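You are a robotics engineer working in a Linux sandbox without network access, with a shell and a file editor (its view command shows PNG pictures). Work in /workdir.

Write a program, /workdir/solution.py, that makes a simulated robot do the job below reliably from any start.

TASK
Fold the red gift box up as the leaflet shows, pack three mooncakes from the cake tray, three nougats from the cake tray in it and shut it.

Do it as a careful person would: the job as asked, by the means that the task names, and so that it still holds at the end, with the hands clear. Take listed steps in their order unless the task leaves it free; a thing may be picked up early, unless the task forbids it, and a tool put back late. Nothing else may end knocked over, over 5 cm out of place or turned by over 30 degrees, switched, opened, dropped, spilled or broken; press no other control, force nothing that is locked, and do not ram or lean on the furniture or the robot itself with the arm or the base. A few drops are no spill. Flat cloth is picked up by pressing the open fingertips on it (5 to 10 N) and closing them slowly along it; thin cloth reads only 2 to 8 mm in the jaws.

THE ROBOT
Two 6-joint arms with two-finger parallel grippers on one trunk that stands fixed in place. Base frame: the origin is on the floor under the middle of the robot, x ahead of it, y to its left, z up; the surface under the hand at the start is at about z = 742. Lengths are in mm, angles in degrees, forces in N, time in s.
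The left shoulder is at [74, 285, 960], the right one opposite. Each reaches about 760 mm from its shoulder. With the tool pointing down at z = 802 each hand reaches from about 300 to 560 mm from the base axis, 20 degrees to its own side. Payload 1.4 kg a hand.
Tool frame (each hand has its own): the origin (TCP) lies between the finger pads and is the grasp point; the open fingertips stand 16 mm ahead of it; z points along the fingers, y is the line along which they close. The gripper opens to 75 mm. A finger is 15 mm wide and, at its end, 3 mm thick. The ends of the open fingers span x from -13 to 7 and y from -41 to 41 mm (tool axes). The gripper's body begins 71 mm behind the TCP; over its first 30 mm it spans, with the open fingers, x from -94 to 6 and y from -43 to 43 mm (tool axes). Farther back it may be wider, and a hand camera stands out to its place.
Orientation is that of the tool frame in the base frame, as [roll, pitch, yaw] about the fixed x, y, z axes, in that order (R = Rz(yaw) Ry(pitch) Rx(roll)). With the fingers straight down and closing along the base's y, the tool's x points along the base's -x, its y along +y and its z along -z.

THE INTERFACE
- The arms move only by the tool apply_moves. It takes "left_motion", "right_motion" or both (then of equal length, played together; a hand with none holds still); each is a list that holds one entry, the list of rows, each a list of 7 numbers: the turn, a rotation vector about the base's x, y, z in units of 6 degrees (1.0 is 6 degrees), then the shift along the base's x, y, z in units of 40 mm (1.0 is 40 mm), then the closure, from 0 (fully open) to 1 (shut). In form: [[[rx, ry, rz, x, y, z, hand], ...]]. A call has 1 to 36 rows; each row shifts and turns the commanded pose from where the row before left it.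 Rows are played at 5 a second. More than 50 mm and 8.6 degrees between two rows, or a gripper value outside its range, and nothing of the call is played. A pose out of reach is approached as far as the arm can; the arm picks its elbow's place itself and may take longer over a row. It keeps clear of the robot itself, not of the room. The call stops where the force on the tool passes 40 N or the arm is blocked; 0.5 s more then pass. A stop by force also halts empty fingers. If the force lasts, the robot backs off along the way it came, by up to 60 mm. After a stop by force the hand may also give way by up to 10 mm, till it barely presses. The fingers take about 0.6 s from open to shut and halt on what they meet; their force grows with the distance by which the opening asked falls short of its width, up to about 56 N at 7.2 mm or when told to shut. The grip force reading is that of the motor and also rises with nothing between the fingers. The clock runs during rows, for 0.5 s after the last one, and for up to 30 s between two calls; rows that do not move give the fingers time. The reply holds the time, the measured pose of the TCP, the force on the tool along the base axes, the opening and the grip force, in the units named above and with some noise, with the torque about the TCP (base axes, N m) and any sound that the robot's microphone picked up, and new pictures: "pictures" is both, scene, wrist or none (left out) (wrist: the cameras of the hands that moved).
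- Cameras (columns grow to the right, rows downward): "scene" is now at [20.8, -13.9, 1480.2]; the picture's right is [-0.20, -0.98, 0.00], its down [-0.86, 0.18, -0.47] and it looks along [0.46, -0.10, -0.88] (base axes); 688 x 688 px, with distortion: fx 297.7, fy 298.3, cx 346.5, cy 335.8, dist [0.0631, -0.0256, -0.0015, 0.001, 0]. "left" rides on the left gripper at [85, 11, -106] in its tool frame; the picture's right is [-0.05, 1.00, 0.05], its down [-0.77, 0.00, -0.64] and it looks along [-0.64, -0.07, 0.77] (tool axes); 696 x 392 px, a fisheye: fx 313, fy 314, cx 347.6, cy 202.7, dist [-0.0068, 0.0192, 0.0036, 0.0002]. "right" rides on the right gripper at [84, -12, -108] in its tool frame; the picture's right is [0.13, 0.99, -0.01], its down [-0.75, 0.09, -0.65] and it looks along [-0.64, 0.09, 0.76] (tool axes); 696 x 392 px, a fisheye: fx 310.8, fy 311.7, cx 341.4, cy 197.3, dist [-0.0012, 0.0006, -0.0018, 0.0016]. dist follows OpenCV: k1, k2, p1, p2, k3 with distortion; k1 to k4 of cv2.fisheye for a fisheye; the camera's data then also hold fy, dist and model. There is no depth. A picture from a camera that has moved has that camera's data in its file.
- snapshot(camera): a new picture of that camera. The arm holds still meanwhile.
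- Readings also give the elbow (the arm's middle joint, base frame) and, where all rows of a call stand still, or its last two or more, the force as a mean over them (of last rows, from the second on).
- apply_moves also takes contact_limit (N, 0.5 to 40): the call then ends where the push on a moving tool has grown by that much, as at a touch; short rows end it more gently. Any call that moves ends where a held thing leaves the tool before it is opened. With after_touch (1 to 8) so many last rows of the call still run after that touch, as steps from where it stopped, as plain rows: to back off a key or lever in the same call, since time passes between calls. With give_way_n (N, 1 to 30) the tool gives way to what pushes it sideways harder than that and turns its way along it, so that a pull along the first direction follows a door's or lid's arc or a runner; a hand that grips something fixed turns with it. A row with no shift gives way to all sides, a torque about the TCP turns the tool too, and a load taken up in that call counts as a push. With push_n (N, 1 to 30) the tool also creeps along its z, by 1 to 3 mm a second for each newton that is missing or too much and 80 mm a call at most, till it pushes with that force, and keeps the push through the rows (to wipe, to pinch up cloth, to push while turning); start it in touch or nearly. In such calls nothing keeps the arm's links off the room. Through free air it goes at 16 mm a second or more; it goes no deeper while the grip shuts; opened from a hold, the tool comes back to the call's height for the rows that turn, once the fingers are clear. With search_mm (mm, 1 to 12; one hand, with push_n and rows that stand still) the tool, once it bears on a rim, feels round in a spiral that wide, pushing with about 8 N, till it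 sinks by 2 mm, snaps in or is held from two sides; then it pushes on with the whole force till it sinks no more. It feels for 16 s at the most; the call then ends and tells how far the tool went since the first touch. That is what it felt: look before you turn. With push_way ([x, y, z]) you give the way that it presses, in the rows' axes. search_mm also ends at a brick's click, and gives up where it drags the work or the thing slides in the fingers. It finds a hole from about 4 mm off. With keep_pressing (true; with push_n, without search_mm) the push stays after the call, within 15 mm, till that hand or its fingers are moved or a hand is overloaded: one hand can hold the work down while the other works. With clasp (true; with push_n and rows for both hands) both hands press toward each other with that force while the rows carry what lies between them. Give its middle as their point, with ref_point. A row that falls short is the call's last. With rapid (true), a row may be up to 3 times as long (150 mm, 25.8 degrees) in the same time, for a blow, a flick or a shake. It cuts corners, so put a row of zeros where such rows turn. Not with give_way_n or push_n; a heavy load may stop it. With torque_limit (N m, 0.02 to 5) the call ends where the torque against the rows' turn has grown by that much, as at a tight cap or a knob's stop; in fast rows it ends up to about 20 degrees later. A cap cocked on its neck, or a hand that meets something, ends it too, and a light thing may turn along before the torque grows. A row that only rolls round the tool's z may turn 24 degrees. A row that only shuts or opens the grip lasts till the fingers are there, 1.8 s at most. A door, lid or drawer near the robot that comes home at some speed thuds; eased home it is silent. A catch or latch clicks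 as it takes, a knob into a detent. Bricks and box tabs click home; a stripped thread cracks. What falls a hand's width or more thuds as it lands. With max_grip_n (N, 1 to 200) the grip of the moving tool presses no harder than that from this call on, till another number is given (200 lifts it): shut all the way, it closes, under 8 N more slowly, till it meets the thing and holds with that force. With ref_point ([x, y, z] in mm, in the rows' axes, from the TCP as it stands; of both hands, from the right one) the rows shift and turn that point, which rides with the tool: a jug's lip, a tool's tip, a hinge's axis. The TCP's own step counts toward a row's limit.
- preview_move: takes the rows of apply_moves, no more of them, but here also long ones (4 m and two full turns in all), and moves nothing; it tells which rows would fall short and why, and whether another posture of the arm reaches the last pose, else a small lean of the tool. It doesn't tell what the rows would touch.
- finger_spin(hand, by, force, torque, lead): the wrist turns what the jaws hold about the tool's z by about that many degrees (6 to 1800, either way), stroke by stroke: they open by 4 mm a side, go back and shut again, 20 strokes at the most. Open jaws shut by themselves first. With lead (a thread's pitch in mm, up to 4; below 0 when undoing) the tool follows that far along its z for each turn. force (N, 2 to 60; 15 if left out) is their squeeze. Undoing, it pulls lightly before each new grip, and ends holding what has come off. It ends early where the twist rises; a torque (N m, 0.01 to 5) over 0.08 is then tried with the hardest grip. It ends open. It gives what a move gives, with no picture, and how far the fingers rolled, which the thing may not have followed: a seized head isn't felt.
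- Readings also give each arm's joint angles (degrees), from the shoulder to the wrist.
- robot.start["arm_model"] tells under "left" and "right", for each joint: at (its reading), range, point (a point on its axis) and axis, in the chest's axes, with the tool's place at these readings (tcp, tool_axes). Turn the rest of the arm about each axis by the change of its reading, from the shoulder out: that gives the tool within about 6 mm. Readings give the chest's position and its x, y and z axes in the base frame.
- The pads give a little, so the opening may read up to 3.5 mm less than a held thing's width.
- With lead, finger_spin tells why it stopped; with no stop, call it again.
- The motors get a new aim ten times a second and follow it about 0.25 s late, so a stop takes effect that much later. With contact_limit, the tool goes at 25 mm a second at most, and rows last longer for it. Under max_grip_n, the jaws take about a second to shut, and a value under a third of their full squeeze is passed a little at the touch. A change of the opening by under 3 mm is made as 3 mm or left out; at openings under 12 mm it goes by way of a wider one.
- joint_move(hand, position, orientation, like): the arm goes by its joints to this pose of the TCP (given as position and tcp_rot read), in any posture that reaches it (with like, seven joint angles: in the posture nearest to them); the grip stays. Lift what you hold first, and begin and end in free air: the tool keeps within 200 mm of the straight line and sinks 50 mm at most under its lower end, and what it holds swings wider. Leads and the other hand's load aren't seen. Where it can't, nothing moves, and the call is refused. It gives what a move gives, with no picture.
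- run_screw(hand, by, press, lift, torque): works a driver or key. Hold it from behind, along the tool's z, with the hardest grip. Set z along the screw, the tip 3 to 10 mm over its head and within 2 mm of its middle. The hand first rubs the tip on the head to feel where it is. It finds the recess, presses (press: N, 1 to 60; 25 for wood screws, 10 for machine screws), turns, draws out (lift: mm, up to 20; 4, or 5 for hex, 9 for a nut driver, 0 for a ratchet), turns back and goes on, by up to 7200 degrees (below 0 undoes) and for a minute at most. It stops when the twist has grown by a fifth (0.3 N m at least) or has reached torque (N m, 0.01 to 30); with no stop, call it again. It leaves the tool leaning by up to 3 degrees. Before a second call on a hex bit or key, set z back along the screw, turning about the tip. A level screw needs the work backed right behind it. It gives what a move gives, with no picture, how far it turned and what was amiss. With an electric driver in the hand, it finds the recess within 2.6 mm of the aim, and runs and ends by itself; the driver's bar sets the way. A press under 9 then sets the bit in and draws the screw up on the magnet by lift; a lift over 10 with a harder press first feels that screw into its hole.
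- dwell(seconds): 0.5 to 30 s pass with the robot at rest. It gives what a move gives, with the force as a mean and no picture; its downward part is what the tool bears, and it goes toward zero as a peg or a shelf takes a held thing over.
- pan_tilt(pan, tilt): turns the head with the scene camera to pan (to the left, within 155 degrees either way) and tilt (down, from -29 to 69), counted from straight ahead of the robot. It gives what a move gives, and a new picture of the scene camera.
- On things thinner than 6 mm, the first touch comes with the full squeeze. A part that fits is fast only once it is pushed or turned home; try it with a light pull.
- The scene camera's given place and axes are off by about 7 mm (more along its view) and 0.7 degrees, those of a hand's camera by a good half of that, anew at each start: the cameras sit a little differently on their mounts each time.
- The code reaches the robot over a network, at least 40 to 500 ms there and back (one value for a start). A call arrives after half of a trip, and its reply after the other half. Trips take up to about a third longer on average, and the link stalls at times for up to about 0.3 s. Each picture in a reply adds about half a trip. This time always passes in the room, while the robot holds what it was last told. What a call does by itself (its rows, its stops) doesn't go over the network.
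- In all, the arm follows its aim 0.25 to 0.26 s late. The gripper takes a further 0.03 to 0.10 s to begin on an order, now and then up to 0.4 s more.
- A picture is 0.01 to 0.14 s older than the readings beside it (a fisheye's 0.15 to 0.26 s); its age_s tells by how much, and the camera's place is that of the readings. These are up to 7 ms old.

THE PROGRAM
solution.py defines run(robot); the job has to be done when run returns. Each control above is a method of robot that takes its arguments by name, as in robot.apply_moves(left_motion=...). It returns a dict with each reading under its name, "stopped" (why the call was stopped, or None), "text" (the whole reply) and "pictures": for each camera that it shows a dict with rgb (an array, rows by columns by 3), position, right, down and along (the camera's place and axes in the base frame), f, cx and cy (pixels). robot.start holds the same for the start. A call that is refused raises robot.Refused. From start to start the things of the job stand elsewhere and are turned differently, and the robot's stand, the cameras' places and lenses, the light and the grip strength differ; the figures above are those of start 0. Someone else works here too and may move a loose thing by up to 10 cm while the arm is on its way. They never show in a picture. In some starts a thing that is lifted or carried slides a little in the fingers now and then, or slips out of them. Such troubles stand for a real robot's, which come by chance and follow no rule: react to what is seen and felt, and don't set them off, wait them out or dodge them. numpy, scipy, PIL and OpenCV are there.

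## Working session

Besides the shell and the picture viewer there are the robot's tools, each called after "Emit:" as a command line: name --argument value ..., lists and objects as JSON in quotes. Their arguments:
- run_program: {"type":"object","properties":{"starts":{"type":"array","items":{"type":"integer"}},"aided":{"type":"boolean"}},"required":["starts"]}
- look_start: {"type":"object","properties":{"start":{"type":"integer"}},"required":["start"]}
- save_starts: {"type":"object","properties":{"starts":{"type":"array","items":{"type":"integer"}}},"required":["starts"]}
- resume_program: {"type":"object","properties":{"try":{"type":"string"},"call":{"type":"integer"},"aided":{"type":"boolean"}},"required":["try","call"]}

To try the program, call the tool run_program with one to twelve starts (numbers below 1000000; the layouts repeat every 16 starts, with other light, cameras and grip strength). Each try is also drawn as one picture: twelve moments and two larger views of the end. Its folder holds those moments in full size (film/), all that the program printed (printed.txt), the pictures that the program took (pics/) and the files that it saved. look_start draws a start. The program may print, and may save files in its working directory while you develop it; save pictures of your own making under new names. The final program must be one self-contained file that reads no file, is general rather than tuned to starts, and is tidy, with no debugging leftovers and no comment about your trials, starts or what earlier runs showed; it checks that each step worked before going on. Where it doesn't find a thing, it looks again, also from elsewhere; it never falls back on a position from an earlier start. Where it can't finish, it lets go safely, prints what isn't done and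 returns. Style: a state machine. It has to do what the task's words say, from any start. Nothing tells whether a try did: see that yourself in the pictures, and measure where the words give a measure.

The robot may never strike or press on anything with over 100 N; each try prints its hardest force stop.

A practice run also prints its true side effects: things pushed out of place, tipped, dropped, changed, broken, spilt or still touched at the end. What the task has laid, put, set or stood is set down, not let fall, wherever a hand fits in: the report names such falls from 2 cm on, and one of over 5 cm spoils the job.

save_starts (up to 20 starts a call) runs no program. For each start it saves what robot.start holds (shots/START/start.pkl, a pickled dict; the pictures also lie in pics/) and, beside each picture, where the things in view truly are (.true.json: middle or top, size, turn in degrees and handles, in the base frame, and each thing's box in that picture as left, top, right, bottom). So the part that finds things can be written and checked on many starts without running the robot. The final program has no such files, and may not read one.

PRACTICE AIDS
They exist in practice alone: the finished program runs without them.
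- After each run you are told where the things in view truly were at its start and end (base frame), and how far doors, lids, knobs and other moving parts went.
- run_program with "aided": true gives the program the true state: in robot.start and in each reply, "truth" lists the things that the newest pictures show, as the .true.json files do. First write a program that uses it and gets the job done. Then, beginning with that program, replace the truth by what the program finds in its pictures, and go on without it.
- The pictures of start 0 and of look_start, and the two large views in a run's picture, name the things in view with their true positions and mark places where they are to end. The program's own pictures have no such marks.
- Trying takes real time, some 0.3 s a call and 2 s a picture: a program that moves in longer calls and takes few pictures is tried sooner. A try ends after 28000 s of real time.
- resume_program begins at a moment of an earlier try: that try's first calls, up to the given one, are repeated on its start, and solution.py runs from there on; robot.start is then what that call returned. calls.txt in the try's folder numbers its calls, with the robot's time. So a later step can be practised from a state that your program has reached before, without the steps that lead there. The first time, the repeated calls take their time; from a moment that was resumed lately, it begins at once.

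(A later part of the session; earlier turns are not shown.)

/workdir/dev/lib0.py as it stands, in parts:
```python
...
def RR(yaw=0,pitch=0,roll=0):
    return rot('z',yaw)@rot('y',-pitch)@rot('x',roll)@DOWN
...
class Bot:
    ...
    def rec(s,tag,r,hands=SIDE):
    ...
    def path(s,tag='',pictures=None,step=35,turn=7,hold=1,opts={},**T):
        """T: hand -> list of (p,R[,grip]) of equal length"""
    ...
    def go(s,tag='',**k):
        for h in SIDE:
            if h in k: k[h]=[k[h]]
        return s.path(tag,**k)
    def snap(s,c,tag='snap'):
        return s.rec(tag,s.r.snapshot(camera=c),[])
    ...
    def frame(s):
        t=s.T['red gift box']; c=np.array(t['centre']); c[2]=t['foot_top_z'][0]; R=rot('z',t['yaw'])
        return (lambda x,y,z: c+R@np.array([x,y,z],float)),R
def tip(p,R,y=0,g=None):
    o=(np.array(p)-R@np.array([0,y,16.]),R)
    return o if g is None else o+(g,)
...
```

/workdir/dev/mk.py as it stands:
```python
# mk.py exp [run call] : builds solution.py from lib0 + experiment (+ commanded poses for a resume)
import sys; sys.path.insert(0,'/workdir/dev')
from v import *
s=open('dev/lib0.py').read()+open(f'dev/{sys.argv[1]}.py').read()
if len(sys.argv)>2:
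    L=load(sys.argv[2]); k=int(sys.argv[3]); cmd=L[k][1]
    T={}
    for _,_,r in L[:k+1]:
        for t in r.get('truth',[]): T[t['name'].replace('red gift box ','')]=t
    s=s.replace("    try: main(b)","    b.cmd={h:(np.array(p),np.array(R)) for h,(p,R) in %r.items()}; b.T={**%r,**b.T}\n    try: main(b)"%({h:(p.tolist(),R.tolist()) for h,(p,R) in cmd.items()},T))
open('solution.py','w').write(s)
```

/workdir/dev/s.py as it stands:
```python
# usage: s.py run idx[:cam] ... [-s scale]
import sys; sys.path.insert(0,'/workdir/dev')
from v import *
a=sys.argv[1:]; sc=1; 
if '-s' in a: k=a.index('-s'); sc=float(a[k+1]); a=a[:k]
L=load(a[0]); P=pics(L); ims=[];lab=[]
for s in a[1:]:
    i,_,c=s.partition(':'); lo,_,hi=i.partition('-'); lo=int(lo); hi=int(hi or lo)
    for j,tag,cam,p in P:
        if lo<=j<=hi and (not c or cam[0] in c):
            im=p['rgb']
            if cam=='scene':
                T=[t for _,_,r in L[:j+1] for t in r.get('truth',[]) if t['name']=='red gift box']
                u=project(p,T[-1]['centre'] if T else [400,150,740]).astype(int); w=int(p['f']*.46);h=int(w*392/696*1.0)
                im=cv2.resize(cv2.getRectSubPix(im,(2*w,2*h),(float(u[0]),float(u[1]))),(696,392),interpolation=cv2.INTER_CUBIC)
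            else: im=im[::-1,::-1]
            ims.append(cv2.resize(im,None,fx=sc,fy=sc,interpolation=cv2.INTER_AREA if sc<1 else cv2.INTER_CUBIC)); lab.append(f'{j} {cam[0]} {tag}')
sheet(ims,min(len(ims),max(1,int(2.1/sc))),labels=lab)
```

View /workdir/tmp/a.png

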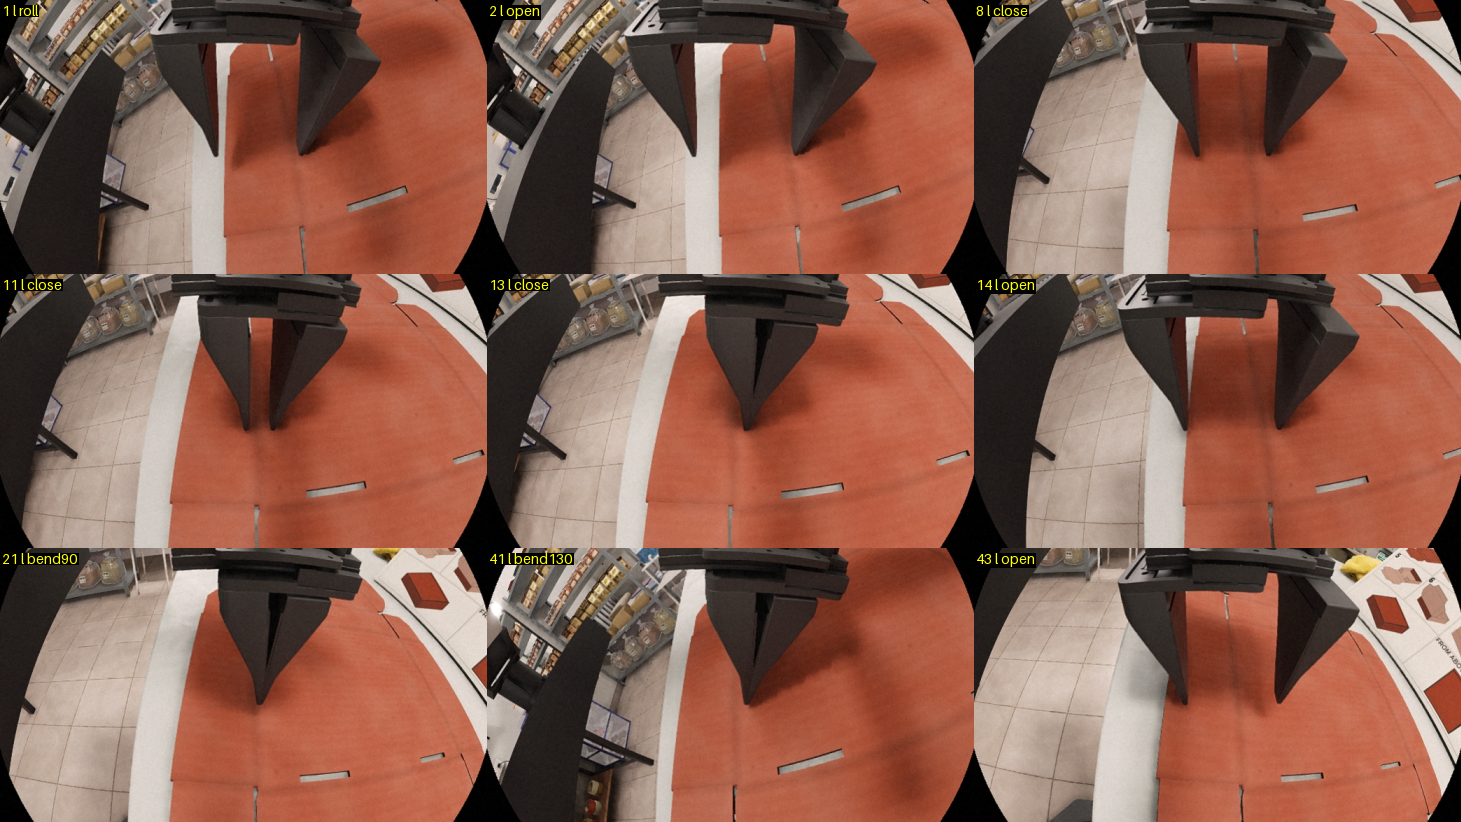

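```bash
cd /workdir; cat > dev/e2.py <<'EOF'
def main(b):
    P0,RB=b.frame()
    off=np.array([2,8,0.])
    PL=lambda *a:P0(*a)-off
    def A(x,z,roll,w): return tip(PL(x,-20,z),RR(69.6,0,roll),-w/2,1-w/75)
    b.go('dn',left=A(-92,-1,0,75),hold=1)
    for w in (55,40,25,12):
        b.go('close',left=A(-92,-1,0,w),step=2,hold=3,pictures='wrist',opts=dict(max_grip_n=20))
    if b.T['left side']['now']<30: return
    b.go('open',left=A(-85,6,0,60),hold=4,pictures='wrist')
    b.rec('dwell',b.r.dwell(seconds=20),[])
    def G(a,w,r=15):
        R=RR(69.6,0,a-90); return tip(PL(-101.5,-20,0)-R[:,2]*r,R,0,1-w/75)
    for a in (90,110,130):
        P0,RB=b.frame()
        b.go(left=G(75,0),hold=6)
        b.path('bend%d'%a,left=[G(t,0) for t in range(80,a+1,5)],hold=1,pictures='wrist')
        b.path('open',left=[G(a-10,35)]*3+[G(80,60)],hold=2,pictures='wrist')
    b.rec('dwell',b.r.dwell(seconds=30),[]);b.rec('dwell',b.r.dwell(seconds=30),[]); b.snap('scene')
EOF
python3 dev/mk.py e2 8 5
```

```text
(no output)
```

Emit:
resume_program --try "008_start0" --call 11 --aided true

```text
start 0: the program ran to its end; ended at 38 s after 5 calls; force stops 0; side effects: gift left side is still touched; picture: runs/009_start0/film.png
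truly, at the start (base frame, mm): red gift box middle [425.0, 126.0, 744.0], turned -20.0 degrees; mooncake middle [471.0, -344.0, 756.0], turned 10.0 degrees; red gift box inside top [425.0, 128.0, 745.0], turned -20.0 degrees; mooncake middle [358.0, -272.0, 756.0], turned 133.0 degrees; mooncake middle [450.0, -170.0, 756.0], turned 145.0 degrees; nougat middle [388.0, -363.0, 756.0], turned 123.0 degrees; nougat middle [361.0, -186.0, 756.0], turned -17.0 degrees; nougat middle [459.0, -262.0, 756.0], turned 31.0 degrees; red gift box left front ear middle [265.0, 66.0, 744.0], turned to -0.0 degrees (shut 90.0, open 0.0); cake tray middle [414.0, -260.0, 749.0], turned -167.0 degrees; red gift box wall top middle [375.0, -8.0, 744.0], turned to -0.0 degrees (shut 90.0, open 0.0); red gift box inner wall middle [364.0, -35.0, 744.0], turned to -0.0 degrees (shut 90.0, open 0.0); red gift box front wall middle [385.0, 20.0, 744.0], turned to -0.0 degrees (shut 90.0, open 0.0); red gift box left side middle [305.0, 171.0, 744.0], turned to 0.0 degrees (shut 90.0, open 0.0); red gift box right front ear middle [505.0, -24.0, 744.0], turned to 0.0 degrees (shut 90.0, open 0.0); red gift box left back ear middle [344.0, 276.0, 744.0], turned to 0.0 degrees (shut 90.0, open 0.0)
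truly, at the end (base frame, mm): red gift box middle [447.0, 117.0, 744.0], turned -19.0 degrees; mooncake middle [471.0, -344.0, 756.0], turned 10.0 degrees; red gift box inside top [447.0, 119.0, 745.0], turned -19.0 degrees; mooncake middle [358.0, -272.0, 756.0], turned 133.0 degrees; mooncake middle [450.0, -170.0, 756.0], turned 145.0 degrees; nougat middle [388.0, -363.0, 756.0], turned 123.0 degrees; nougat middle [361.0, -186.0, 756.0], turned -17.0 degrees; nougat middle [459.0, -262.0, 756.0], turned 31.0 degrees; red gift box left side middle [326.0, 158.0, 750.0], turned to 12.7 degrees (shut 90.0, open 0.0); red gift box left front ear middle [290.0, 52.0, 750.0], turned to -0.0 degrees (shut 90.0, open 0.0); red gift box left back ear middle [363.0, 265.0, 750.0], turned to 0.0 degrees (shut 90.0, open 0.0); red gift box front wall middle [410.0, 10.0, 744.0], turned to 0.0 degrees (shut 90.0, open 0.0); red gift box wall top middle [400.0, -18.0, 744.0], turned to -0.0 degrees (shut 90.0, open 0.0); red gift box back wall middle [484.0, 224.0, 744.0], turned to 0.0 degrees (shut 90.0, open 0.0); red gift box inner wall middle [391.0, -46.0, 744.0], turned to -0.0 degrees (shut 90.0, open 0.0); cake tray middle [414.0, -260.0, 749.0], turned -167.0 degrees
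truly, parts that move: red gift box left front ear turns from 90 (shut) to 0 (open) degrees: -0 at the start, -0 to -0 on the way, -0 at the end; red gift box wall top turns from 90 (shut) to 0 (open) degrees: -0 at the start, -0 to -0 on the way, -0 at the end; red gift box inner wall turns from 90 (shut) to 0 (open) degrees: -0 at the start, -0 to -0 on the way, -0 at the end; red gift box front wall turns from 90 (shut) to 0 (open) degrees: -0 at the start, -0 to -0 on the way, 0 at the end; red gift box left side turns from 90 (shut) to 0 (open) degrees: 0 at the start, 0 to 13.2 on the way, 12.7 at the end; red gift box right front ear turns from 90 (shut) to 0 (open) degrees: 0 at the start, 0 to 0 on the way, 0 at the end; red gift box left back ear turns from 90 (shut) to 0 (open) degrees: 0 at the start, 0 to 0 on the way, 0 at the end; red gift box back wall turns from 90 (shut) to 0 (open) degrees: 0.1 at the start, 0 to 0.1 on the way, 0 at the end
```

```bash
cd /workdir; sed -n 7,12p runs/008*/calls.txt; cat runs/009*/log.txt | cut -c1-300;  python3 dev/s.py 9 3-30 -s 0.7
```

```text
7 13.3 s apply_moves
8 15.1 s apply_moves
9 25.9 s dwell
10 26.1 s snapshot
11 28.1 s apply_moves
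12 29.2 s apply_moves
#1 dn |l 295.3 142.3 758.5 e -0.3 -1.4 1.5 r -0.2 0.2 0.1 F -2 2 4 w 74.4/0 T ls=8 box ([426.0, 126.0, 744.0], -20.0, 0)
#2 close |l 301.9 139.8 759.0 e -3.0 -0.5 2.0 r -0.3 0.7 -0.2 F -2 1 2 w 56.6/0 T ls=9 box ([431.0, 125.0, 744.0], -20.0, 0)
#3 close |l 302.1 139.1 760.5 e -9.9 1.5 3.5 r -0.1 2.4 -0.5 F -5 3 13 w 45.6/16 T ls=12 box ([435.0, 124.0, 744.0], -19.0, 0)
#4 close |l 302.2 138.6 760.8 e -16.8 3.6 3.8 r 0.5 3.7 -0.6 F -5 5 17 w 44.5/17 T ls=13
#5 close |l 312.7 132.8 761.0 e -12.4 0.0 4.0 r -0.4 2.9 -0.5 F -4 3 13 w 41.8/16 T ls=13 box ([447.0, 117.0, 744.0], -19.0, 0)
```

View /workdir/tmp/a.png

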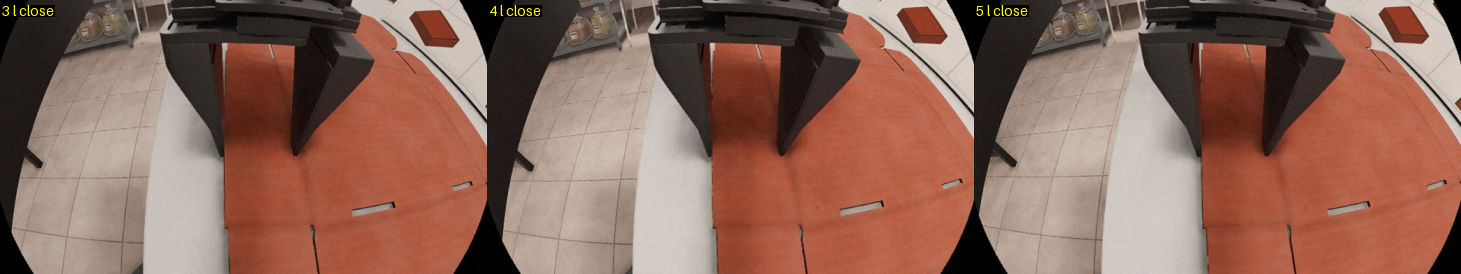

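```bash
cd /workdir; cat > dev/e2.py <<'EOF'
def main(b):
    P0,RB=b.frame()
    off=np.array([2,8,0.])
    PL=lambda *a:P0(*a)-off
    def A(x,z,roll,w,g=None): return tip(PL(x,-20,z),RR(69.6,0,roll),-w/2,1-w/75 if g is None else g)
    b.go('press',left=A(-85,-4.5,-1.2,75),hold=1,step=4)
    b.go('close',left=A(-89,-4.5,-1.2,66,1),hold=5,opts=dict(max_grip_n=8),pictures='wrist')
    W=lambda r: 12*np.cos(np.radians(r))+np.sqrt(53**2-(12*np.sin(np.radians(r)))**2)
    for r0 in (0,20,40):
        b.path('roll',left=[A(-89,-4.5+r/12,r,W(r),1) for r in range(r0+5,r0+21,5)],hold=0,pictures='wrist')
    b.go('open',left=A(-89,3,60,72),hold=3,pictures='wrist')
    if b.T['left side']['now']<30: return
    b.path('back',left=[A(-93,6,r,72) for r in range(54,-1,-6)],hold=1,pictures='wrist')
    b.go(left=A(-93,-3,0,72),opts=dict(max_grip_n=15))
    b.path('close',left=[A(-93,-3,0,w) for w in range(66,11,-6)],hold=3,pictures='wrist')
    if b.T['left side']['now']<60: return
    b.go('open',left=A(-85,6,0,60),hold=4,pictures='wrist')
    b.rec('dwell',b.r.dwell(seconds=20),[])
    def G(a,w,r=15):
        R=RR(69.6,0,a-90); return tip(PL(-101.5,-20,0)-R[:,2]*r,R,0,1-w/75)
    for a in (90,110,130):
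        P0,RB=b.frame()
        b.go(left=G(75,0),hold=6)
        b.path('bend%d'%a,left=[G(t,0) for t in range(80,a+1,5)],hold=1,pictures='wrist')
        b.path('open',left=[G(a-10,35)]*3+[G(80,60)],hold=2,pictures='wrist')
    b.rec('dwell',b.r.dwell(seconds=30),[]);b.rec('dwell',b.r.dwell(seconds=30),[]); b.snap('scene')
EOF
python3 dev/mk.py e2 6 2
```

```text
(no output)
```

Emit:
resume_program --try "006_start0" --call 2 --aided true

```text
start 0: the program ran to its end; ended at 20 s after 6 calls; force stops 0; side effects: gift is still touched; picture: runs/010_start0/film.png
truly, at the start (base frame, mm): red gift box middle [425.0, 126.0, 744.0], turned -20.0 degrees; mooncake middle [471.0, -344.0, 756.0], turned 10.0 degrees; red gift box inside top [425.0, 128.0, 745.0], turned -20.0 degrees; mooncake middle [358.0, -272.0, 756.0], turned 133.0 degrees; mooncake middle [450.0, -170.0, 756.0], turned 145.0 degrees; nougat middle [388.0, -363.0, 756.0], turned 123.0 degrees; nougat middle [361.0, -186.0, 756.0], turned -17.0 degrees; nougat middle [459.0, -262.0, 756.0], turned 31.0 degrees; red gift box left front ear middle [265.0, 66.0, 744.0], turned to -0.0 degrees (shut 90.0, open 0.0); cake tray middle [414.0, -260.0, 749.0], turned -167.0 degrees; red gift box wall top middle [375.0, -8.0, 744.0], turned to -0.0 degrees (shut 90.0, open 0.0); red gift box inner wall middle [364.0, -35.0, 744.0], turned to -0.0 degrees (shut 90.0, open 0.0); red gift box front wall middle [385.0, 20.0, 744.0], turned to -0.0 degrees (shut 90.0, open 0.0); red gift box left side middle [305.0, 171.0, 744.0], turned to 0.0 degrees (shut 90.0, open 0.0); red gift box right front ear middle [505.0, -24.0, 744.0], turned to 0.0 degrees (shut 90.0, open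 0.0); red gift box left back ear middle [344.0, 276.0, 744.0], turned to 0.0 degrees (shut 90.0, open 0.0)
truly, at the end (base frame, mm): red gift box middle [417.0, 127.0, 744.0], turned -21.0 degrees; mooncake middle [471.0, -344.0, 756.0], turned 10.0 degrees; red gift box inside top [417.0, 129.0, 745.0], turned -21.0 degrees; mooncake middle [358.0, -272.0, 756.0], turned 133.0 degrees; mooncake middle [450.0, -170.0, 756.0], turned 145.0 degrees; nougat middle [388.0, -363.0, 756.0], turned 123.0 degrees; nougat middle [361.0, -186.0, 756.0], turned -17.0 degrees; nougat middle [459.0, -262.0, 756.0], turned 31.0 degrees; red gift box left side middle [297.0, 174.0, 744.0], turned to 0.1 degrees (shut 90.0, open 0.0); red gift box left front ear middle [256.0, 69.0, 744.0], turned to 0.0 degrees (shut 90.0, open 0.0); red gift box front wall middle [375.0, 22.0, 744.0], turned to 0.0 degrees (shut 90.0, open 0.0); red gift box left back ear middle [338.0, 278.0, 744.0], turned to 0.0 degrees (shut 90.0, open 0.0); red gift box wall top middle [365.0, -6.0, 744.0], turned to -0.0 degrees (shut 90.0, open 0.0); red gift box back wall middle [458.0, 233.0, 744.0], turned to 0.0 degrees (shut 90.0, open 0.0); red gift box inner wall middle [354.0, -34.0, 744.0], turned to -0.0 degrees (shut 90.0, open 0.0); cake tray middle [414.0, -260.0, 749.0], turned -167.0 degrees
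truly, parts that move: red gift box left front ear turns from 90 (shut) to 0 (open) degrees: -0 at the start, -0 to -0 on the way, 0 at the end; red gift box wall top turns from 90 (shut) to 0 (open) degrees: -0 at the start, -0 to -0 on the way, -0 at the end; red gift box inner wall turns from 90 (shut) to 0 (open) degrees: -0 at the start, -0 to -0 on the way, -0 at the end; red gift box front wall turns from 90 (shut) to 0 (open) degrees: -0 at the start, -0 to -0 on the way, 0 at the end; red gift box left side turns from 90 (shut) to 0 (open) degrees: 0 at the start, 0 to 0.1 on the way, 0.1 at the end; red gift box right front ear turns from 90 (shut) to 0 (open) degrees: 0 at the start, 0 to 0 on the way, 0 at the end; red gift box left back ear turns from 90 (shut) to 0 (open) degrees: 0 at the start, 0 to 0 on the way, 0 at the end; red gift box back wall turns from 90 (shut) to 0 (open) degrees: -0 at the start, -0 to -0 on the way, 0 at the end
```

```bash
cd /workdir; cat runs/010*/log.txt | cut -c1-300;  python3 dev/s.py 10 5-30 -s 0.5
```

```text
#1 press |l 297.9 140.7 757.1 e -2.9 -0.8 4.4 r -0.1 0.7 -0.2 F 1 1 18 w 74.9/0 T  box ([425.0, 126.0, 744.0], -20.0, 0)
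#2 close |l 298.0 140.3 756.9 e -3.3 -1.0 4.1 r -0.7 0.9 -0.3 F -3 5 21 w 68.8/8 T  box ([423.0, 126.0, 744.0], -21.0, 0)
#3 roll |l 308.2 136.8 769.2 e -1.2 -1.4 4.0 r -0.7 0.3 0.0 F 3 0 7 w 47.8/0 T ls=0 box ([419.0, 127.0, 744.0], -21.0, 0)
#4 roll |l 320.5 134.8 772.8 e 0.5 0.5 -0.1 r -0.1 -0.1 0.0 F -5 1 1 w 23.5/0 T ls=0 box ([417.0, 127.0, 744.0], -21.0, 0)
   UNREACH left [323. 133. 774.] [23.20235311 64.60593145 69.94454299 90.41524593 88.01883231 91.98235313]
   UNREACH left [326. 132. 775.] [23.11881499 70.78395937 60.72129625 98.46296587 87.91758999 91.7483906 ]
   UNREACH left [329. 131. 775.] [ 23.04577319  77.78722857  49.95348697 107.23056727  87.83296302
  91.51827726]
   UNREACH left [332. 130. 776.] [ 22.9825307   86.66797288  35.46781553 117.83899441  87.76365224
  91.29192153]
#5 roll |l 321.4 134.7 773.5 e -10.5 4.8 -2.1 r -5.9 -15.5 0.1 F 4 -2 -2 w 0.0/0 !left hand out of reach, approached as far as the arm can: row 2 (row 2: joint 4 at its end (1 is at the shoulder); short by 4.0 mm and 5.0 degrees) T ls=0
   UNREACH left [329. 131. 784.] [ 23.00241591  83.41315155  40.25296707 116.30827414  87.74643556
  91.30187941]
#6 open |l 308.8 138.9 788.3 e -19.8 7.8 4.1 r -4.9 -11.2 -0.0 F -3 1 7 w 71.8/0 !left hand out of reach, approached as far as the arm can: row 1 (row 1: joint 4 at its end (1 is at the shoulder); short by 5.0 mm and 5.0 degrees) T ls=0
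```

View /workdir/tmp/a.png

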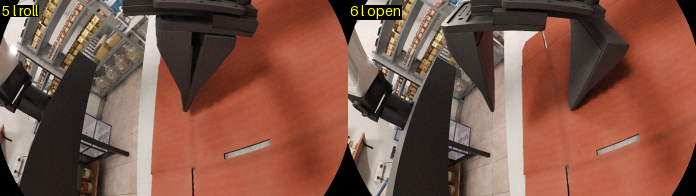

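```bash
cd /workdir; cat > dev/e2.py <<'EOF'
def main(b):
    P0,RB=b.frame()
    off=np.array([2,8,0.])
    PL=lambda *a:P0(*a)-off
    PR=lambda *a:P0(*a)-[8,-2,-1]
    def A(x,z,roll,w,g=None): return tip(PL(x,-20,z),RR(69.6,0,roll),-w/2,1-w/75 if g is None else g)
    b.path('roll',left=[A(-98,-4.5,r,55,1) for r in range(10,39,4)],hold=0,pictures='wrist',opts=dict(max_grip_n=10))
    b.go('open',left=A(-96,3,38,66),hold=3,pictures='wrist')
    b.path('back',left=[A(-96,16,r,72) for r in range(30,-1,-6)],hold=1,pictures='wrist')
    if b.T['left side']['now']<15: return
    Rr=RR(50,20); Rl=RR(69.6,0,-30)
    b.go(left=A(-96,60,0,72),right=([361,-200,950],RR(20,10),1))
    b.go(left=tip(PL(-158,-30,50),Rl,0,1))
    b.go(right=tip(PR(40,-55,60),Rr))
    b.go(left=tip(PL(-158,-30,5),Rl),right=tip(PR(40,-55,10),Rr))
    b.go(right=tip(PR(40,-55,-5),Rr),step=3)
    def F(a,r=42,t=-30): return tip(PL(-101.5-r*np.cos(np.radians(a)),-30,r*np.sin(np.radians(a))-3),RR(69.6,0,t))
    b.path('arc',left=[F(a) for a in range(10,61,10)],hold=1,pictures='wrist')
    b.path('rel',left=[F(a) for a in range(50,19,-10)],hold=1,pictures='wrist')
    b.path('arc',left=[F(a) for a in range(30,81,10)],hold=1,pictures='wrist')
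    b.path('rel',left=[F(a) for a in range(70,19,-10)],hold=1,pictures='wrist')
    b.rec('dwell',b.r.dwell(seconds=20),[])
    b.path('arc',left=[F(a) for a in range(30,81,10)],hold=1,pictures='wrist')
    b.rec('dwell',b.r.dwell(seconds=20),[])
    b.path('rel',left=[F(a) for a in range(70,19,-10)],hold=1,pictures='wrist')
    for m in (100,120,140):
        b.path('arc',left=[F(a) for a in range(30,m+1,10)],hold=3,pictures='wrist')
        b.path('rel',left=[F(a) for a in range(m-10,19,-10)],hold=1,pictures='wrist')
    b.rec('dwell',b.r.dwell(seconds=30),[]);b.rec('dwell',b.r.dwell(seconds=30),[]); b.snap('scene'); b.snap('right')
EOF
python3 dev/mk.py e2 7 4
```

```text
(no output)
```

Emit:
resume_program --try "007_start0" --call 6 --aided true

```text
start 0: the program ran to its end; ended at 18 s after 3 calls; force stops 0; side effects: the hand isn't clear of gift; picture: runs/011_start0/film.png
truly, at the start (base frame, mm): red gift box middle [425.0, 126.0, 744.0], turned -20.0 degrees; mooncake middle [471.0, -344.0, 756.0], turned 10.0 degrees; red gift box inside top [425.0, 128.0, 745.0], turned -20.0 degrees; mooncake middle [358.0, -272.0, 756.0], turned 133.0 degrees; mooncake middle [450.0, -170.0, 756.0], turned 145.0 degrees; nougat middle [388.0, -363.0, 756.0], turned 123.0 degrees; nougat middle [361.0, -186.0, 756.0], turned -17.0 degrees; nougat middle [459.0, -262.0, 756.0], turned 31.0 degrees; red gift box left front ear middle [265.0, 66.0, 744.0], turned to -0.0 degrees (shut 90.0, open 0.0); cake tray middle [414.0, -260.0, 749.0], turned -167.0 degrees; red gift box wall top middle [375.0, -8.0, 744.0], turned to -0.0 degrees (shut 90.0, open 0.0); red gift box inner wall middle [364.0, -35.0, 744.0], turned to -0.0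 degrees (shut 90.0, open 0.0); red gift box front wall middle [385.0, 20.0, 744.0], turned to -0.0 degrees (shut 90.0, open 0.0); red gift box left side middle [305.0, 171.0, 744.0], turned to 0.0 degrees (shut 90.0, open 0.0); red gift box right front ear middle [505.0, -24.0, 744.0], turned to 0.0 degrees (shut 90.0, open 0.0); red gift box left back ear middle [344.0, 276.0, 744.0], turned to 0.0 degrees (shut 90.0, open 0.0)
truly, at the end (base frame, mm): red gift box middle [426.0, 125.0, 744.0], turned -20.0 degrees; mooncake middle [471.0, -344.0, 756.0], turned 10.0 degrees; red gift box inside top [427.0, 127.0, 745.0], turned -20.0 degrees; mooncake middle [358.0, -272.0, 756.0], turned 133.0 degrees; mooncake middle [450.0, -170.0, 756.0], turned 145.0 degrees; nougat middle [388.0, -363.0, 756.0], turned 123.0 degrees; nougat middle [361.0, -186.0, 756.0], turned -17.0 degrees; nougat middle [459.0, -262.0, 756.0], turned 31.0 degrees; red gift box left side middle [306.0, 169.0, 748.0], turned to 8.8 degrees (shut 90.0, open 0.0); red gift box left front ear middle [268.0, 63.0, 748.0], turned to 0.0 degrees (shut 90.0, open 0.0); red gift box left back ear middle [345.0, 275.0, 748.0], turned to 0.0 degrees (shut 90.0, open 0.0); red gift box front wall middle [388.0, 19.0, 744.0], turned to 0.0 degrees (shut 90.0, open 0.0); red gift box wall top middle [377.0, -9.0, 744.0], turned to -0.0 degrees (shut 90.0, open 0.0); red gift box back wall middle [465.0, 232.0, 744.0], turned to -0.0 degrees (shut 90.0, open 0.0); red gift box inner wall middle [367.0, -37.0, 744.0], turned to -0.0 degrees (shut 90.0, open 0.0); cake tray middle [414.0, -260.0, 749.0], turned -167.0 degrees
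truly, parts that move: red gift box left front ear turns from 90 (shut) to 0 (open) degrees: -0 at the start, -0 to -0 on the way, 0 at the end; red gift box wall top turns from 90 (shut) to 0 (open) degrees: -0 at the start, -0 to -0 on the way, -0 at the end; red gift box inner wall turns from 90 (shut) to 0 (open) degrees: -0 at the start, -0 to -0 on the way, -0 at the end; red gift box front wall turns from 90 (shut) to 0 (open) degrees: -0 at the start, -0 to -0 on the way, 0 at the end; red gift box left side turns from 90 (shut) to 0 (open) degrees: 0 at the start, 0 to 10.3 on the way, 8.8 at the end; red gift box right front ear turns from 90 (shut) to 0 (open) degrees: 0 at the start, 0 to 0 on the way, 0 at the end; red gift box left back ear turns from 90 (shut) to 0 (open) degrees: 0 at the start, 0 to 0 on the way, 0 at the end; red gift box back wall turns from 90 (shut) to 0 (open) degrees: 0.1 at the start, 0 to 0.1 on the way, -0 at the end
```

```bash
cd /workdir; cat runs/011*/log.txt | cut -c1-300;  python3 dev/s.py 11 1 16 20 21 24 25 -s 0.7
```

```text
#1 roll |l 309.0 136.3 774.0 e -4.0 -0.5 7.0 r -0.7 1.4 0.3 F -1 0 8 w 38.9/0 T ls=9 box ([424.0, 126.0, 744.0], -20.0, 0)
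#2 open |l 301.0 138.6 783.8 e -9.8 0.9 5.9 r 0.3 3.0 0.1 F 2 -0 0 w 65.4/0 T ls=9 box ([424.0, 125.0, 744.0], -20.0, 0)
#3 back |l 291.2 143.3 774.0 e -1.0 -1.3 0.0 r -0.2 0.1 -0.3 F 2 -0 -2 w 72.5/0 T ls=9 box ([426.0, 125.0, 744.0], -20.0, 0)
```

View /workdir/tmp/a.png

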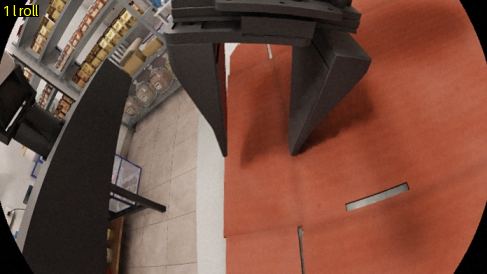

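```bash
cd /workdir; python3 - <<'EOF'
s=open('dev/e2.py').read()
a=s.index("    b.path('roll'"); b=s.index("    Rr=RR")
s=s[:a]+s[b:]
s=s.replace("PL(-158,-30,5)","PL(-162,-30,0)").replace("PL(-158,-30,50)","PL(-162,-30,50)")
s=s.replace("    b.path('arc',left=[F(a) for a in range(10,61,10)]","    b.go('in',left=tip(PL(-155,-30,0),Rl),step=2,pictures='wrist')\n    b.path('arc',left=[F(a,max(42,55-a/3)) for a in range(10,61,5)]")
open('dev/e2.py','w').write(s)
EOF
python3 dev/mk.py e2 11 3
```

```text
(no output)
```

Emit:
resume_program --try "011_start0" --call 9 --aided true

```text
start 0: the program ran to its end; ended at 167 s after 24 calls; force stops 0; side effects: gift is still touched; picture: runs/012_start0/film.png
truly, at the start (base frame, mm): red gift box middle [425.0, 126.0, 744.0], turned -20.0 degrees; mooncake middle [471.0, -344.0, 756.0], turned 10.0 degrees; red gift box inside top [425.0, 128.0, 745.0], turned -20.0 degrees; mooncake middle [358.0, -272.0, 756.0], turned 133.0 degrees; mooncake middle [450.0, -170.0, 756.0], turned 145.0 degrees; nougat middle [388.0, -363.0, 756.0], turned 123.0 degrees; nougat middle [361.0, -186.0, 756.0], turned -17.0 degrees; nougat middle [459.0, -262.0, 756.0], turned 31.0 degrees; red gift box left front ear middle [265.0, 66.0, 744.0], turned to -0.0 degrees (shut 90.0, open 0.0); cake tray middle [414.0, -260.0, 749.0], turned -167.0 degrees; red gift box wall top middle [375.0, -8.0, 744.0], turned to -0.0 degrees (shut 90.0, open 0.0); red gift box inner wall middle [364.0, -35.0, 744.0], turned to -0.0 degrees (shut 90.0, open 0.0); red gift box front wall middle [385.0, 20.0, 744.0], turned to -0.0 degrees (shut 90.0, open 0.0); red gift box left side middle [305.0, 171.0, 744.0],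 turned to 0.0 degrees (shut 90.0, open 0.0); red gift box right front ear middle [505.0, -24.0, 744.0], turned to 0.0 degrees (shut 90.0, open 0.0); red gift box left back ear middle [344.0, 276.0, 744.0], turned to 0.0 degrees (shut 90.0, open 0.0)
truly, at the end (base frame, mm): red gift box middle [427.0, 126.0, 744.0], turned -20.0 degrees; mooncake middle [471.0, -344.0, 756.0], turned 10.0 degrees; red gift box inside top [427.0, 127.0, 745.0], turned -20.0 degrees; mooncake middle [450.0, -170.0, 756.0], turned 145.0 degrees; nougat middle [388.0, -363.0, 756.0], turned 123.0 degrees; red gift box front wall middle [388.0, 19.0, 744.0], turned to 0.0 degrees (shut 90.0, open 0.0); red gift box left side middle [307.0, 169.0, 748.0], turned to 8.9 degrees (shut 90.0, open 0.0); red gift box wall top middle [378.0, -9.0, 744.0], turned to -0.0 degrees (shut 90.0, open 0.0); red gift box left front ear middle [268.0, 63.0, 748.0], turned to -0.0 degrees (shut 90.0, open 0.0); red gift box right front ear middle [509.0, -24.0, 744.0], turned to 0.0 degrees (shut 90.0, open 0.0); red gift box inner wall middle [368.0, -36.0, 744.0], turned to -0.0 degrees (shut 90.0, open 0.0); red gift box right side middle [547.0, 82.0, 744.0], turned to 0.0 degrees (shut 90.0, open 0.0); red gift box left back ear middle [345.0, 275.0, 748.0], turned to 0.0 degrees (shut 90.0, open 0.0); red gift box back wall middle [465.0, 232.0, 744.0], turned to -0.0 degrees (shut 90.0, open 0.0); red gift box right back ear middle [586.0, 188.0, 744.0], turned to 0.0 degrees (shut 90.0, open 0.0); red gift box left lid wing middle [393.0, 377.0, 744.0], turned to 0.0 degrees (shut 90.0, open 0.0)
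truly, parts that move: red gift box left front ear turns from 90 (shut) to 0 (open) degrees: -0 at the start, -0 to -0 on the way, -0 at the end; red gift box wall top turns from 90 (shut) to 0 (open) degrees: -0 at the start, -0 to -0 on the way, -0 at the end; red gift box inner wall turns from 90 (shut) to 0 (open) degrees: -0 at the start, -0 to -0 on the way, -0 at the end; red gift box front wall turns from 90 (shut) to 0 (open) degrees: -0 at the start, -0 to -0 on the way, 0 at the end; red gift box left side turns from 90 (shut) to 0 (open) degrees: 0 at the start, 0 to 10.3 on the way, 8.9 at the end; red gift box right front ear turns from 90 (shut) to 0 (open) degrees: 0 at the start, 0 to 0.1 on the way, 0 at the end; red gift box left back ear turns from 90 (shut) to 0 (open) degrees: 0 at the start, 0 to 0 on the way, 0 at the end; red gift box back wall turns from 90 (shut) to 0 (open) degrees: 0.1 at the start, 0 to 0.1 on the way, -0 at the end
```

```bash
cd /workdir; cat runs/012*/log.txt | cut -c1-300;  python3 dev/s.py 12 6 7 16 20 24 25 -s 0.7
```

```text
#1  |l 293.1 143.6 817.8 e -0.1 0.0 -0.2 r -0.2 0.1 -0.1 F -1 -1 -2 w 72.5/0 |r 363.4 -200.6 950.8 e 2.4 -0.6 0.8 r 0.1 0.3 -0.1 F -2 0 -2 w 0.0/43 T ls=9 box ([426.0, 125.0, 744.0], -20.0, 0)
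#2  |l 252.6 147.3 805.3 e -1.4 0.3 -0.6 r -0.1 0.3 -0.1 F -3 1 1 w 42.6/0 T ls=9
#3  |r 435.4 58.7 819.7 e 2.1 1.3 1.7 r 0.2 -0.2 -0.5 F -6 -6 1 w 0.0/43 T ls=9 rfe=0
#4  |l 252.9 146.9 777.6 e -1.1 -0.1 21.7 r 0.0 0.1 -0.1 F -0 -0 2 w 0.0/44 |r 433.5 57.4 767.2 e 0.2 -0.0 -0.8 r 0.0 -0.1 -0.0 F -2 -2 3 w 0.0/43 !left hand out of reach, approached as far as the arm can: row 2 (row 2: the arm would meet the robot's body; short by 21.0 mm and 0.0 degrees) T ls=9 rf
#5  |r 433.3 56.3 763.3 e 0.0 -1.1 10.3 r -0.2 0.1 -0.1 F -4 -4 15 w 0.0/43 T ls=9 rfe=0
#6 in |l 252.9 146.9 777.5 e -7.7 2.3 21.6 r -0.1 0.1 -0.1 F 1 -1 2 w 0.0/42 T ls=9
#7 arc |l 283.5 136.2 809.4 e -7.6 2.7 20.2 r 0.1 -0.0 0.1 F -2 -0 -1 w 0.0/43 T ls=9
#8 rel |l 266.4 142.9 789.0 e -7.4 3.1 21.8 r 0.1 0.2 -0.1 F 0 0 1 w 0.0/43 T ls=9
#9 arc |l 296.7 132.1 815.2 e -7.3 3.3 21.0 r 0.1 -0.0 0.1 F -2 -1 -0 w 0.0/43 T ls=9
#10 rel |l 266.0 142.1 787.9 e -7.8 2.3 20.7 r 0.1 0.2 -0.2 F 1 0 2 w 0.0/43 T ls=9
#11 dwell T ls=9
#12 arc |l 296.4 131.7 815.7 e -7.6 2.9 21.5 r 0.1 -0.1 0.1 F -2 0 0 w 0.0/43 T ls=9
#13 dwell T ls=9 box ([427.0, 125.0, 744.0], -20.0, 0)
#14 rel |l 264.8 144.3 787.9 e -9.0 4.5 20.7 r 0.1 0.2 -0.2 F -0 0 2 w 0.0/43 T ls=9
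#15 arc |l 308.9 126.3 814.6 e -8.8 2.5 20.4 r 0.1 0.1 0.1 F -1 -1 -1 w 0.0/43 T ls=9
#16 rel |l 264.9 141.6 788.3 e -8.9 1.8 21.1 r 0.1 0.2 -0.2 F 0 1 2 w 0.0/43 T ls=9
#17 arc |l 322.6 122.0 809.8 e -8.0 2.9 20.6 r 0.2 0.2 0.1 F -3 0 1 w 0.0/43 T ls=9
#18 rel |l 266.0 142.9 788.9 e -7.8 3.1 21.7 r 0.1 0.2 -0.2 F -1 -0 2 w 0.0/43 T ls=9 box ([427.0, 126.0, 744.0], -20.0, 0)
#19 arc |l 332.6 118.8 800.5 e -8.5 3.5 20.6 r 0.2 0.2 0.1 F -2 1 1 w 0.0/43 T ls=9
#20 rel |l 264.8 142.8 788.9 e -9.0 3.0 21.7 r 0.1 0.3 -0.2 F 1 1 -0 w 0.0/43 T ls=9
#21 dwell T ls=9
#22 dwell T ls=9
#23 snap T ls=9
#24 snap T ls=9
```

View /workdir/tmp/a.png

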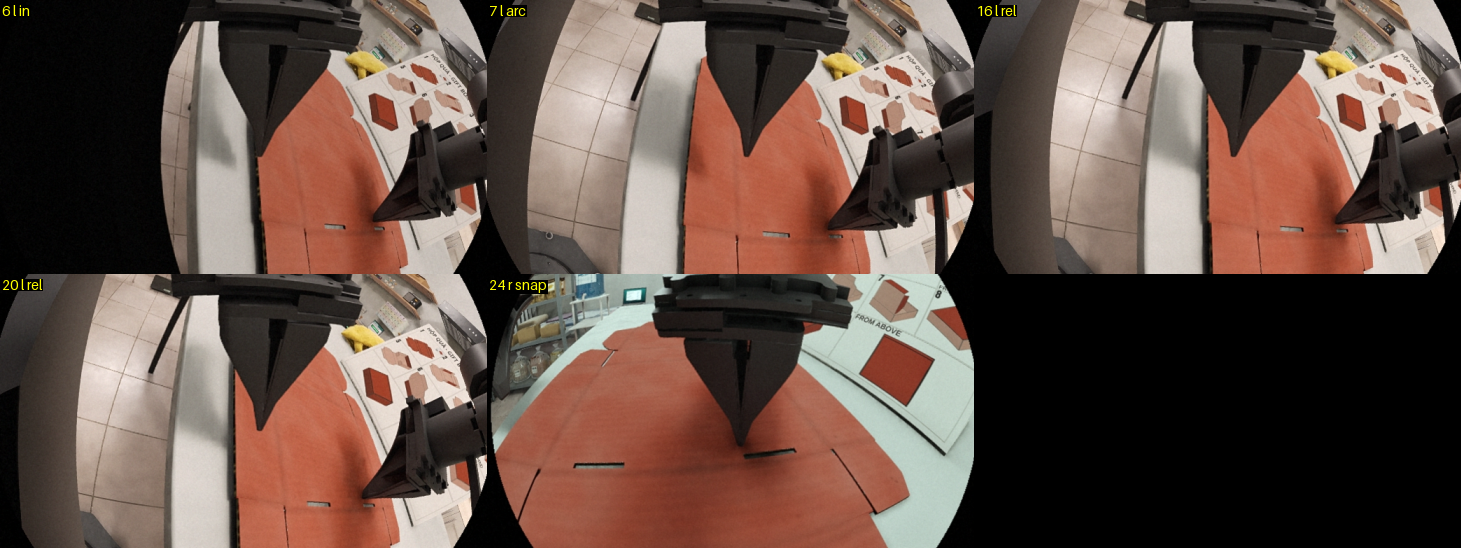

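```bash
cd /workdir; python3 - <<'EOF'
s=open('dev/e2.py').read()
s=s.replace("RR(69.6,0,-30)","RR(69.6,0,-20)").replace("t=-30","t=-20").replace(",-30,",",20,")
s=s.replace("    b.path('rel',left=[F(a) for a in range(50,19,-10)],hold=1,pictures='wrist')\n","    b.path('rel',left=[F(a) for a in range(50,19,-10)],hold=1,pictures='wrist')\n    if b.T['left side']['now']<20: return\n")
open('dev/e2.py','w').write(s)
EOF
python3 dev/mk.py e2 11 3
```

```text
(no output)
```

Emit:
resume_program --try "011_start0" --call 9 --aided true

```text
start 0: the program ran to its end; ended at 34 s after 8 calls; force stops 0; side effects: gift is still touched; picture: runs/013_start0/film.png
truly, at the start (base frame, mm): red gift box middle [425.0, 126.0, 744.0], turned -20.0 degrees; mooncake middle [471.0, -344.0, 756.0], turned 10.0 degrees; red gift box inside top [425.0, 128.0, 745.0], turned -20.0 degrees; mooncake middle [358.0, -272.0, 756.0], turned 133.0 degrees; mooncake middle [450.0, -170.0, 756.0], turned 145.0 degrees; nougat middle [388.0, -363.0, 756.0], turned 123.0 degrees; nougat middle [361.0, -186.0, 756.0], turned -17.0 degrees; nougat middle [459.0, -262.0, 756.0], turned 31.0 degrees; red gift box left front ear middle [265.0, 66.0, 744.0], turned to -0.0 degrees (shut 90.0, open 0.0); cake tray middle [414.0, -260.0, 749.0], turned -167.0 degrees; red gift box wall top middle [375.0, -8.0, 744.0], turned to -0.0 degrees (shut 90.0, open 0.0); red gift box inner wall middle [364.0, -35.0, 744.0], turned to -0.0 degrees (shut 90.0, open 0.0); red gift box front wall middle [385.0, 20.0, 744.0], turned to -0.0 degrees (shut 90.0, open 0.0); red gift box left side middle [305.0, 171.0, 744.0], turned to 0.0 degrees (shut 90.0, open 0.0); red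 gift box right front ear middle [505.0, -24.0, 744.0], turned to 0.0 degrees (shut 90.0, open 0.0); red gift box left back ear middle [344.0, 276.0, 744.0], turned to 0.0 degrees (shut 90.0, open 0.0)
truly, at the end (base frame, mm): red gift box middle [427.0, 125.0, 744.0], turned -20.0 degrees; mooncake middle [471.0, -344.0, 756.0], turned 10.0 degrees; red gift box inside top [427.0, 127.0, 745.0], turned -20.0 degrees; nougat middle [388.0, -363.0, 756.0], turned 123.0 degrees; red gift box left side middle [307.0, 169.0, 749.0], turned to 11.0 degrees (shut 90.0, open 0.0); red gift box front wall middle [388.0, 19.0, 744.0], turned to 0.0 degrees (shut 90.0, open 0.0); red gift box wall top middle [378.0, -9.0, 744.0], turned to -0.0 degrees (shut 90.0, open 0.0); red gift box right front ear middle [508.0, -24.0, 744.0], turned to 0.0 degrees (shut 90.0, open 0.0); red gift box left back ear middle [345.0, 275.0, 749.0], turned to 0.0 degrees (shut 90.0, open 0.0); red gift box inner wall middle [368.0, -37.0, 744.0], turned to -0.0 degrees (shut 90.0, open 0.0); red gift box right side middle [547.0, 82.0, 744.0], turned to 0.0 degrees (shut 90.0, open 0.0); red gift box left front ear middle [268.0, 63.0, 749.0], turned to 0.0 degrees (shut 90.0, open 0.0); red gift box back wall middle [465.0, 232.0, 744.0], turned to -0.0 degrees (shut 90.0, open 0.0); red gift box right back ear middle [585.0, 187.0, 744.0], turned to 0.0 degrees (shut 90.0, open 0.0); red gift box left lid wing middle [393.0, 377.0, 744.0], turned to 0.0 degrees (shut 90.0, open 0.0); red gift box lid middle [502.0, 333.0, 744.0], turned to -0.0 degrees (shut 90.0, open 0.0)
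truly, parts that move: red gift box left front ear turns from 90 (shut) to 0 (open) degrees: -0 at the start, -0 to -0 on the way, 0 at the end; red gift box wall top turns from 90 (shut) to 0 (open) degrees: -0 at the start, -0 to -0 on the way, -0 at the end; red gift box inner wall turns from 90 (shut) to 0 (open) degrees: -0 at the start, -0 to -0 on the way, -0 at the end; red gift box front wall turns from 90 (shut) to 0 (open) degrees: -0 at the start, -0 to -0 on the way, 0 at the end; red gift box left side turns from 90 (shut) to 0 (open) degrees: 0 at the start, 0 to 11 on the way, 11 at the end; red gift box right front ear turns from 90 (shut) to 0 (open) degrees: 0 at the start, 0 to 0.1 on the way, 0 at the end; red gift box left back ear turns from 90 (shut) to 0 (open) degrees: 0 at the start, 0 to 0 on the way, 0 at the end; red gift box back wall turns from 90 (shut) to 0 (open) degrees: 0.1 at the start, 0 to 0.1 on the way, -0 at the end
```

```bash
cd /workdir; cat runs/013*/log.txt | cut -c1-300;  python3 dev/s.py 13 6 7 16 20 23 24 -s 0.7
```

```text
#1  |l 293.1 143.6 817.8 e -0.1 0.0 -0.2 r -0.2 0.1 -0.1 F -1 -1 -2 w 72.5/0 |r 363.4 -200.6 950.8 e 2.4 -0.6 0.8 r 0.1 0.3 -0.1 F -2 0 -2 w 0.0/43 T ls=9 box ([426.0, 125.0, 744.0], -20.0, 0)
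#2  |l 271.0 193.1 806.3 e -2.5 -0.0 -0.7 r 0.2 0.0 -0.1 F -1 1 1 w 51.5/0 T ls=9
#3  |r 435.3 57.6 820.3 e 2.0 0.2 2.3 r 0.2 -0.2 -0.4 F -3 -2 -1 w 0.0/43 T ls=9 rfe=0
#4  |l 271.5 193.2 757.1 e -2.0 0.1 0.1 r 0.2 0.0 0.2 F -0 -0 1 w 0.0/43 |r 433.4 57.3 767.6 e 0.1 -0.1 -0.4 r 0.2 -0.2 -0.3 F -0 -1 1 w 0.0/43 T ls=9 rfe=0
#5  |r 433.5 56.1 763.1 e 0.2 -1.3 10.1 r -0.0 -0.0 -0.4 F 0 1 17 w 0.0/43 T ls=9 rfe=0
#6 in |l 278.9 190.0 757.7 e -1.2 -0.7 0.7 r 0.2 -0.1 0.0 F -1 0 1 w 0.0/43 T ls=9
#7 arc |l 309.6 179.3 789.3 e -1.0 -0.3 -1.1 r 0.2 -0.1 -0.1 F -2 1 1 w 0.0/43 T ls=11 box ([427.0, 125.0, 744.0], -20.0, 0)
#8 rel |l 292.5 186.3 769.6 e -0.7 0.4 1.2 r 0.4 0.1 0.2 F -0 -0 2 w 0.0/43 T ls=11
```

View /workdir/tmp/a.png

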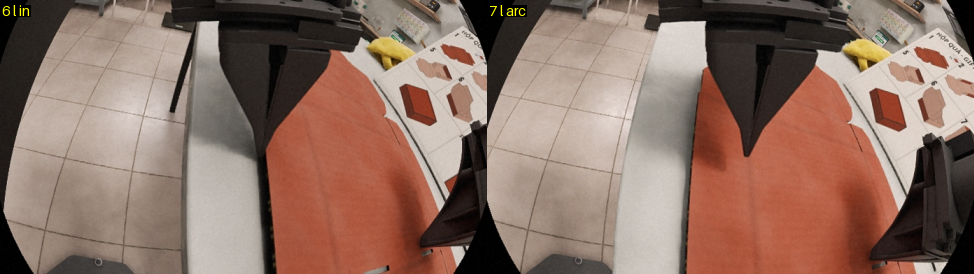

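```bash
cd /workdir; python3 - <<'EOF'
s=open('dev/e2.py').read()
a=s.index("    b.go(left=A(-96,60"); b=s.index("    def F(")
s=s[:a]+s[b:]
a=s.index("    b.go('in'"); b=s.index("    b.path('rel'")
s=s[:a]+'''    for x,z in [(-153,-1),(-151,-1),(-149,-1),(-148,2),(-147,5),(-145,9),(-143,14),(-140,19)]:
        b.go('in',left=tip(PL(x,20,z),Rl),step=2,pictures='wrist')
    b.path('arc',left=[F(a) for a in range(35,61,5)],hold=1,pictures='wrist')
'''+s[b:]
open('dev/e2.py','w').write(s)
EOF
python3 dev/mk.py e2 13 6
```

```text
(no output)
```

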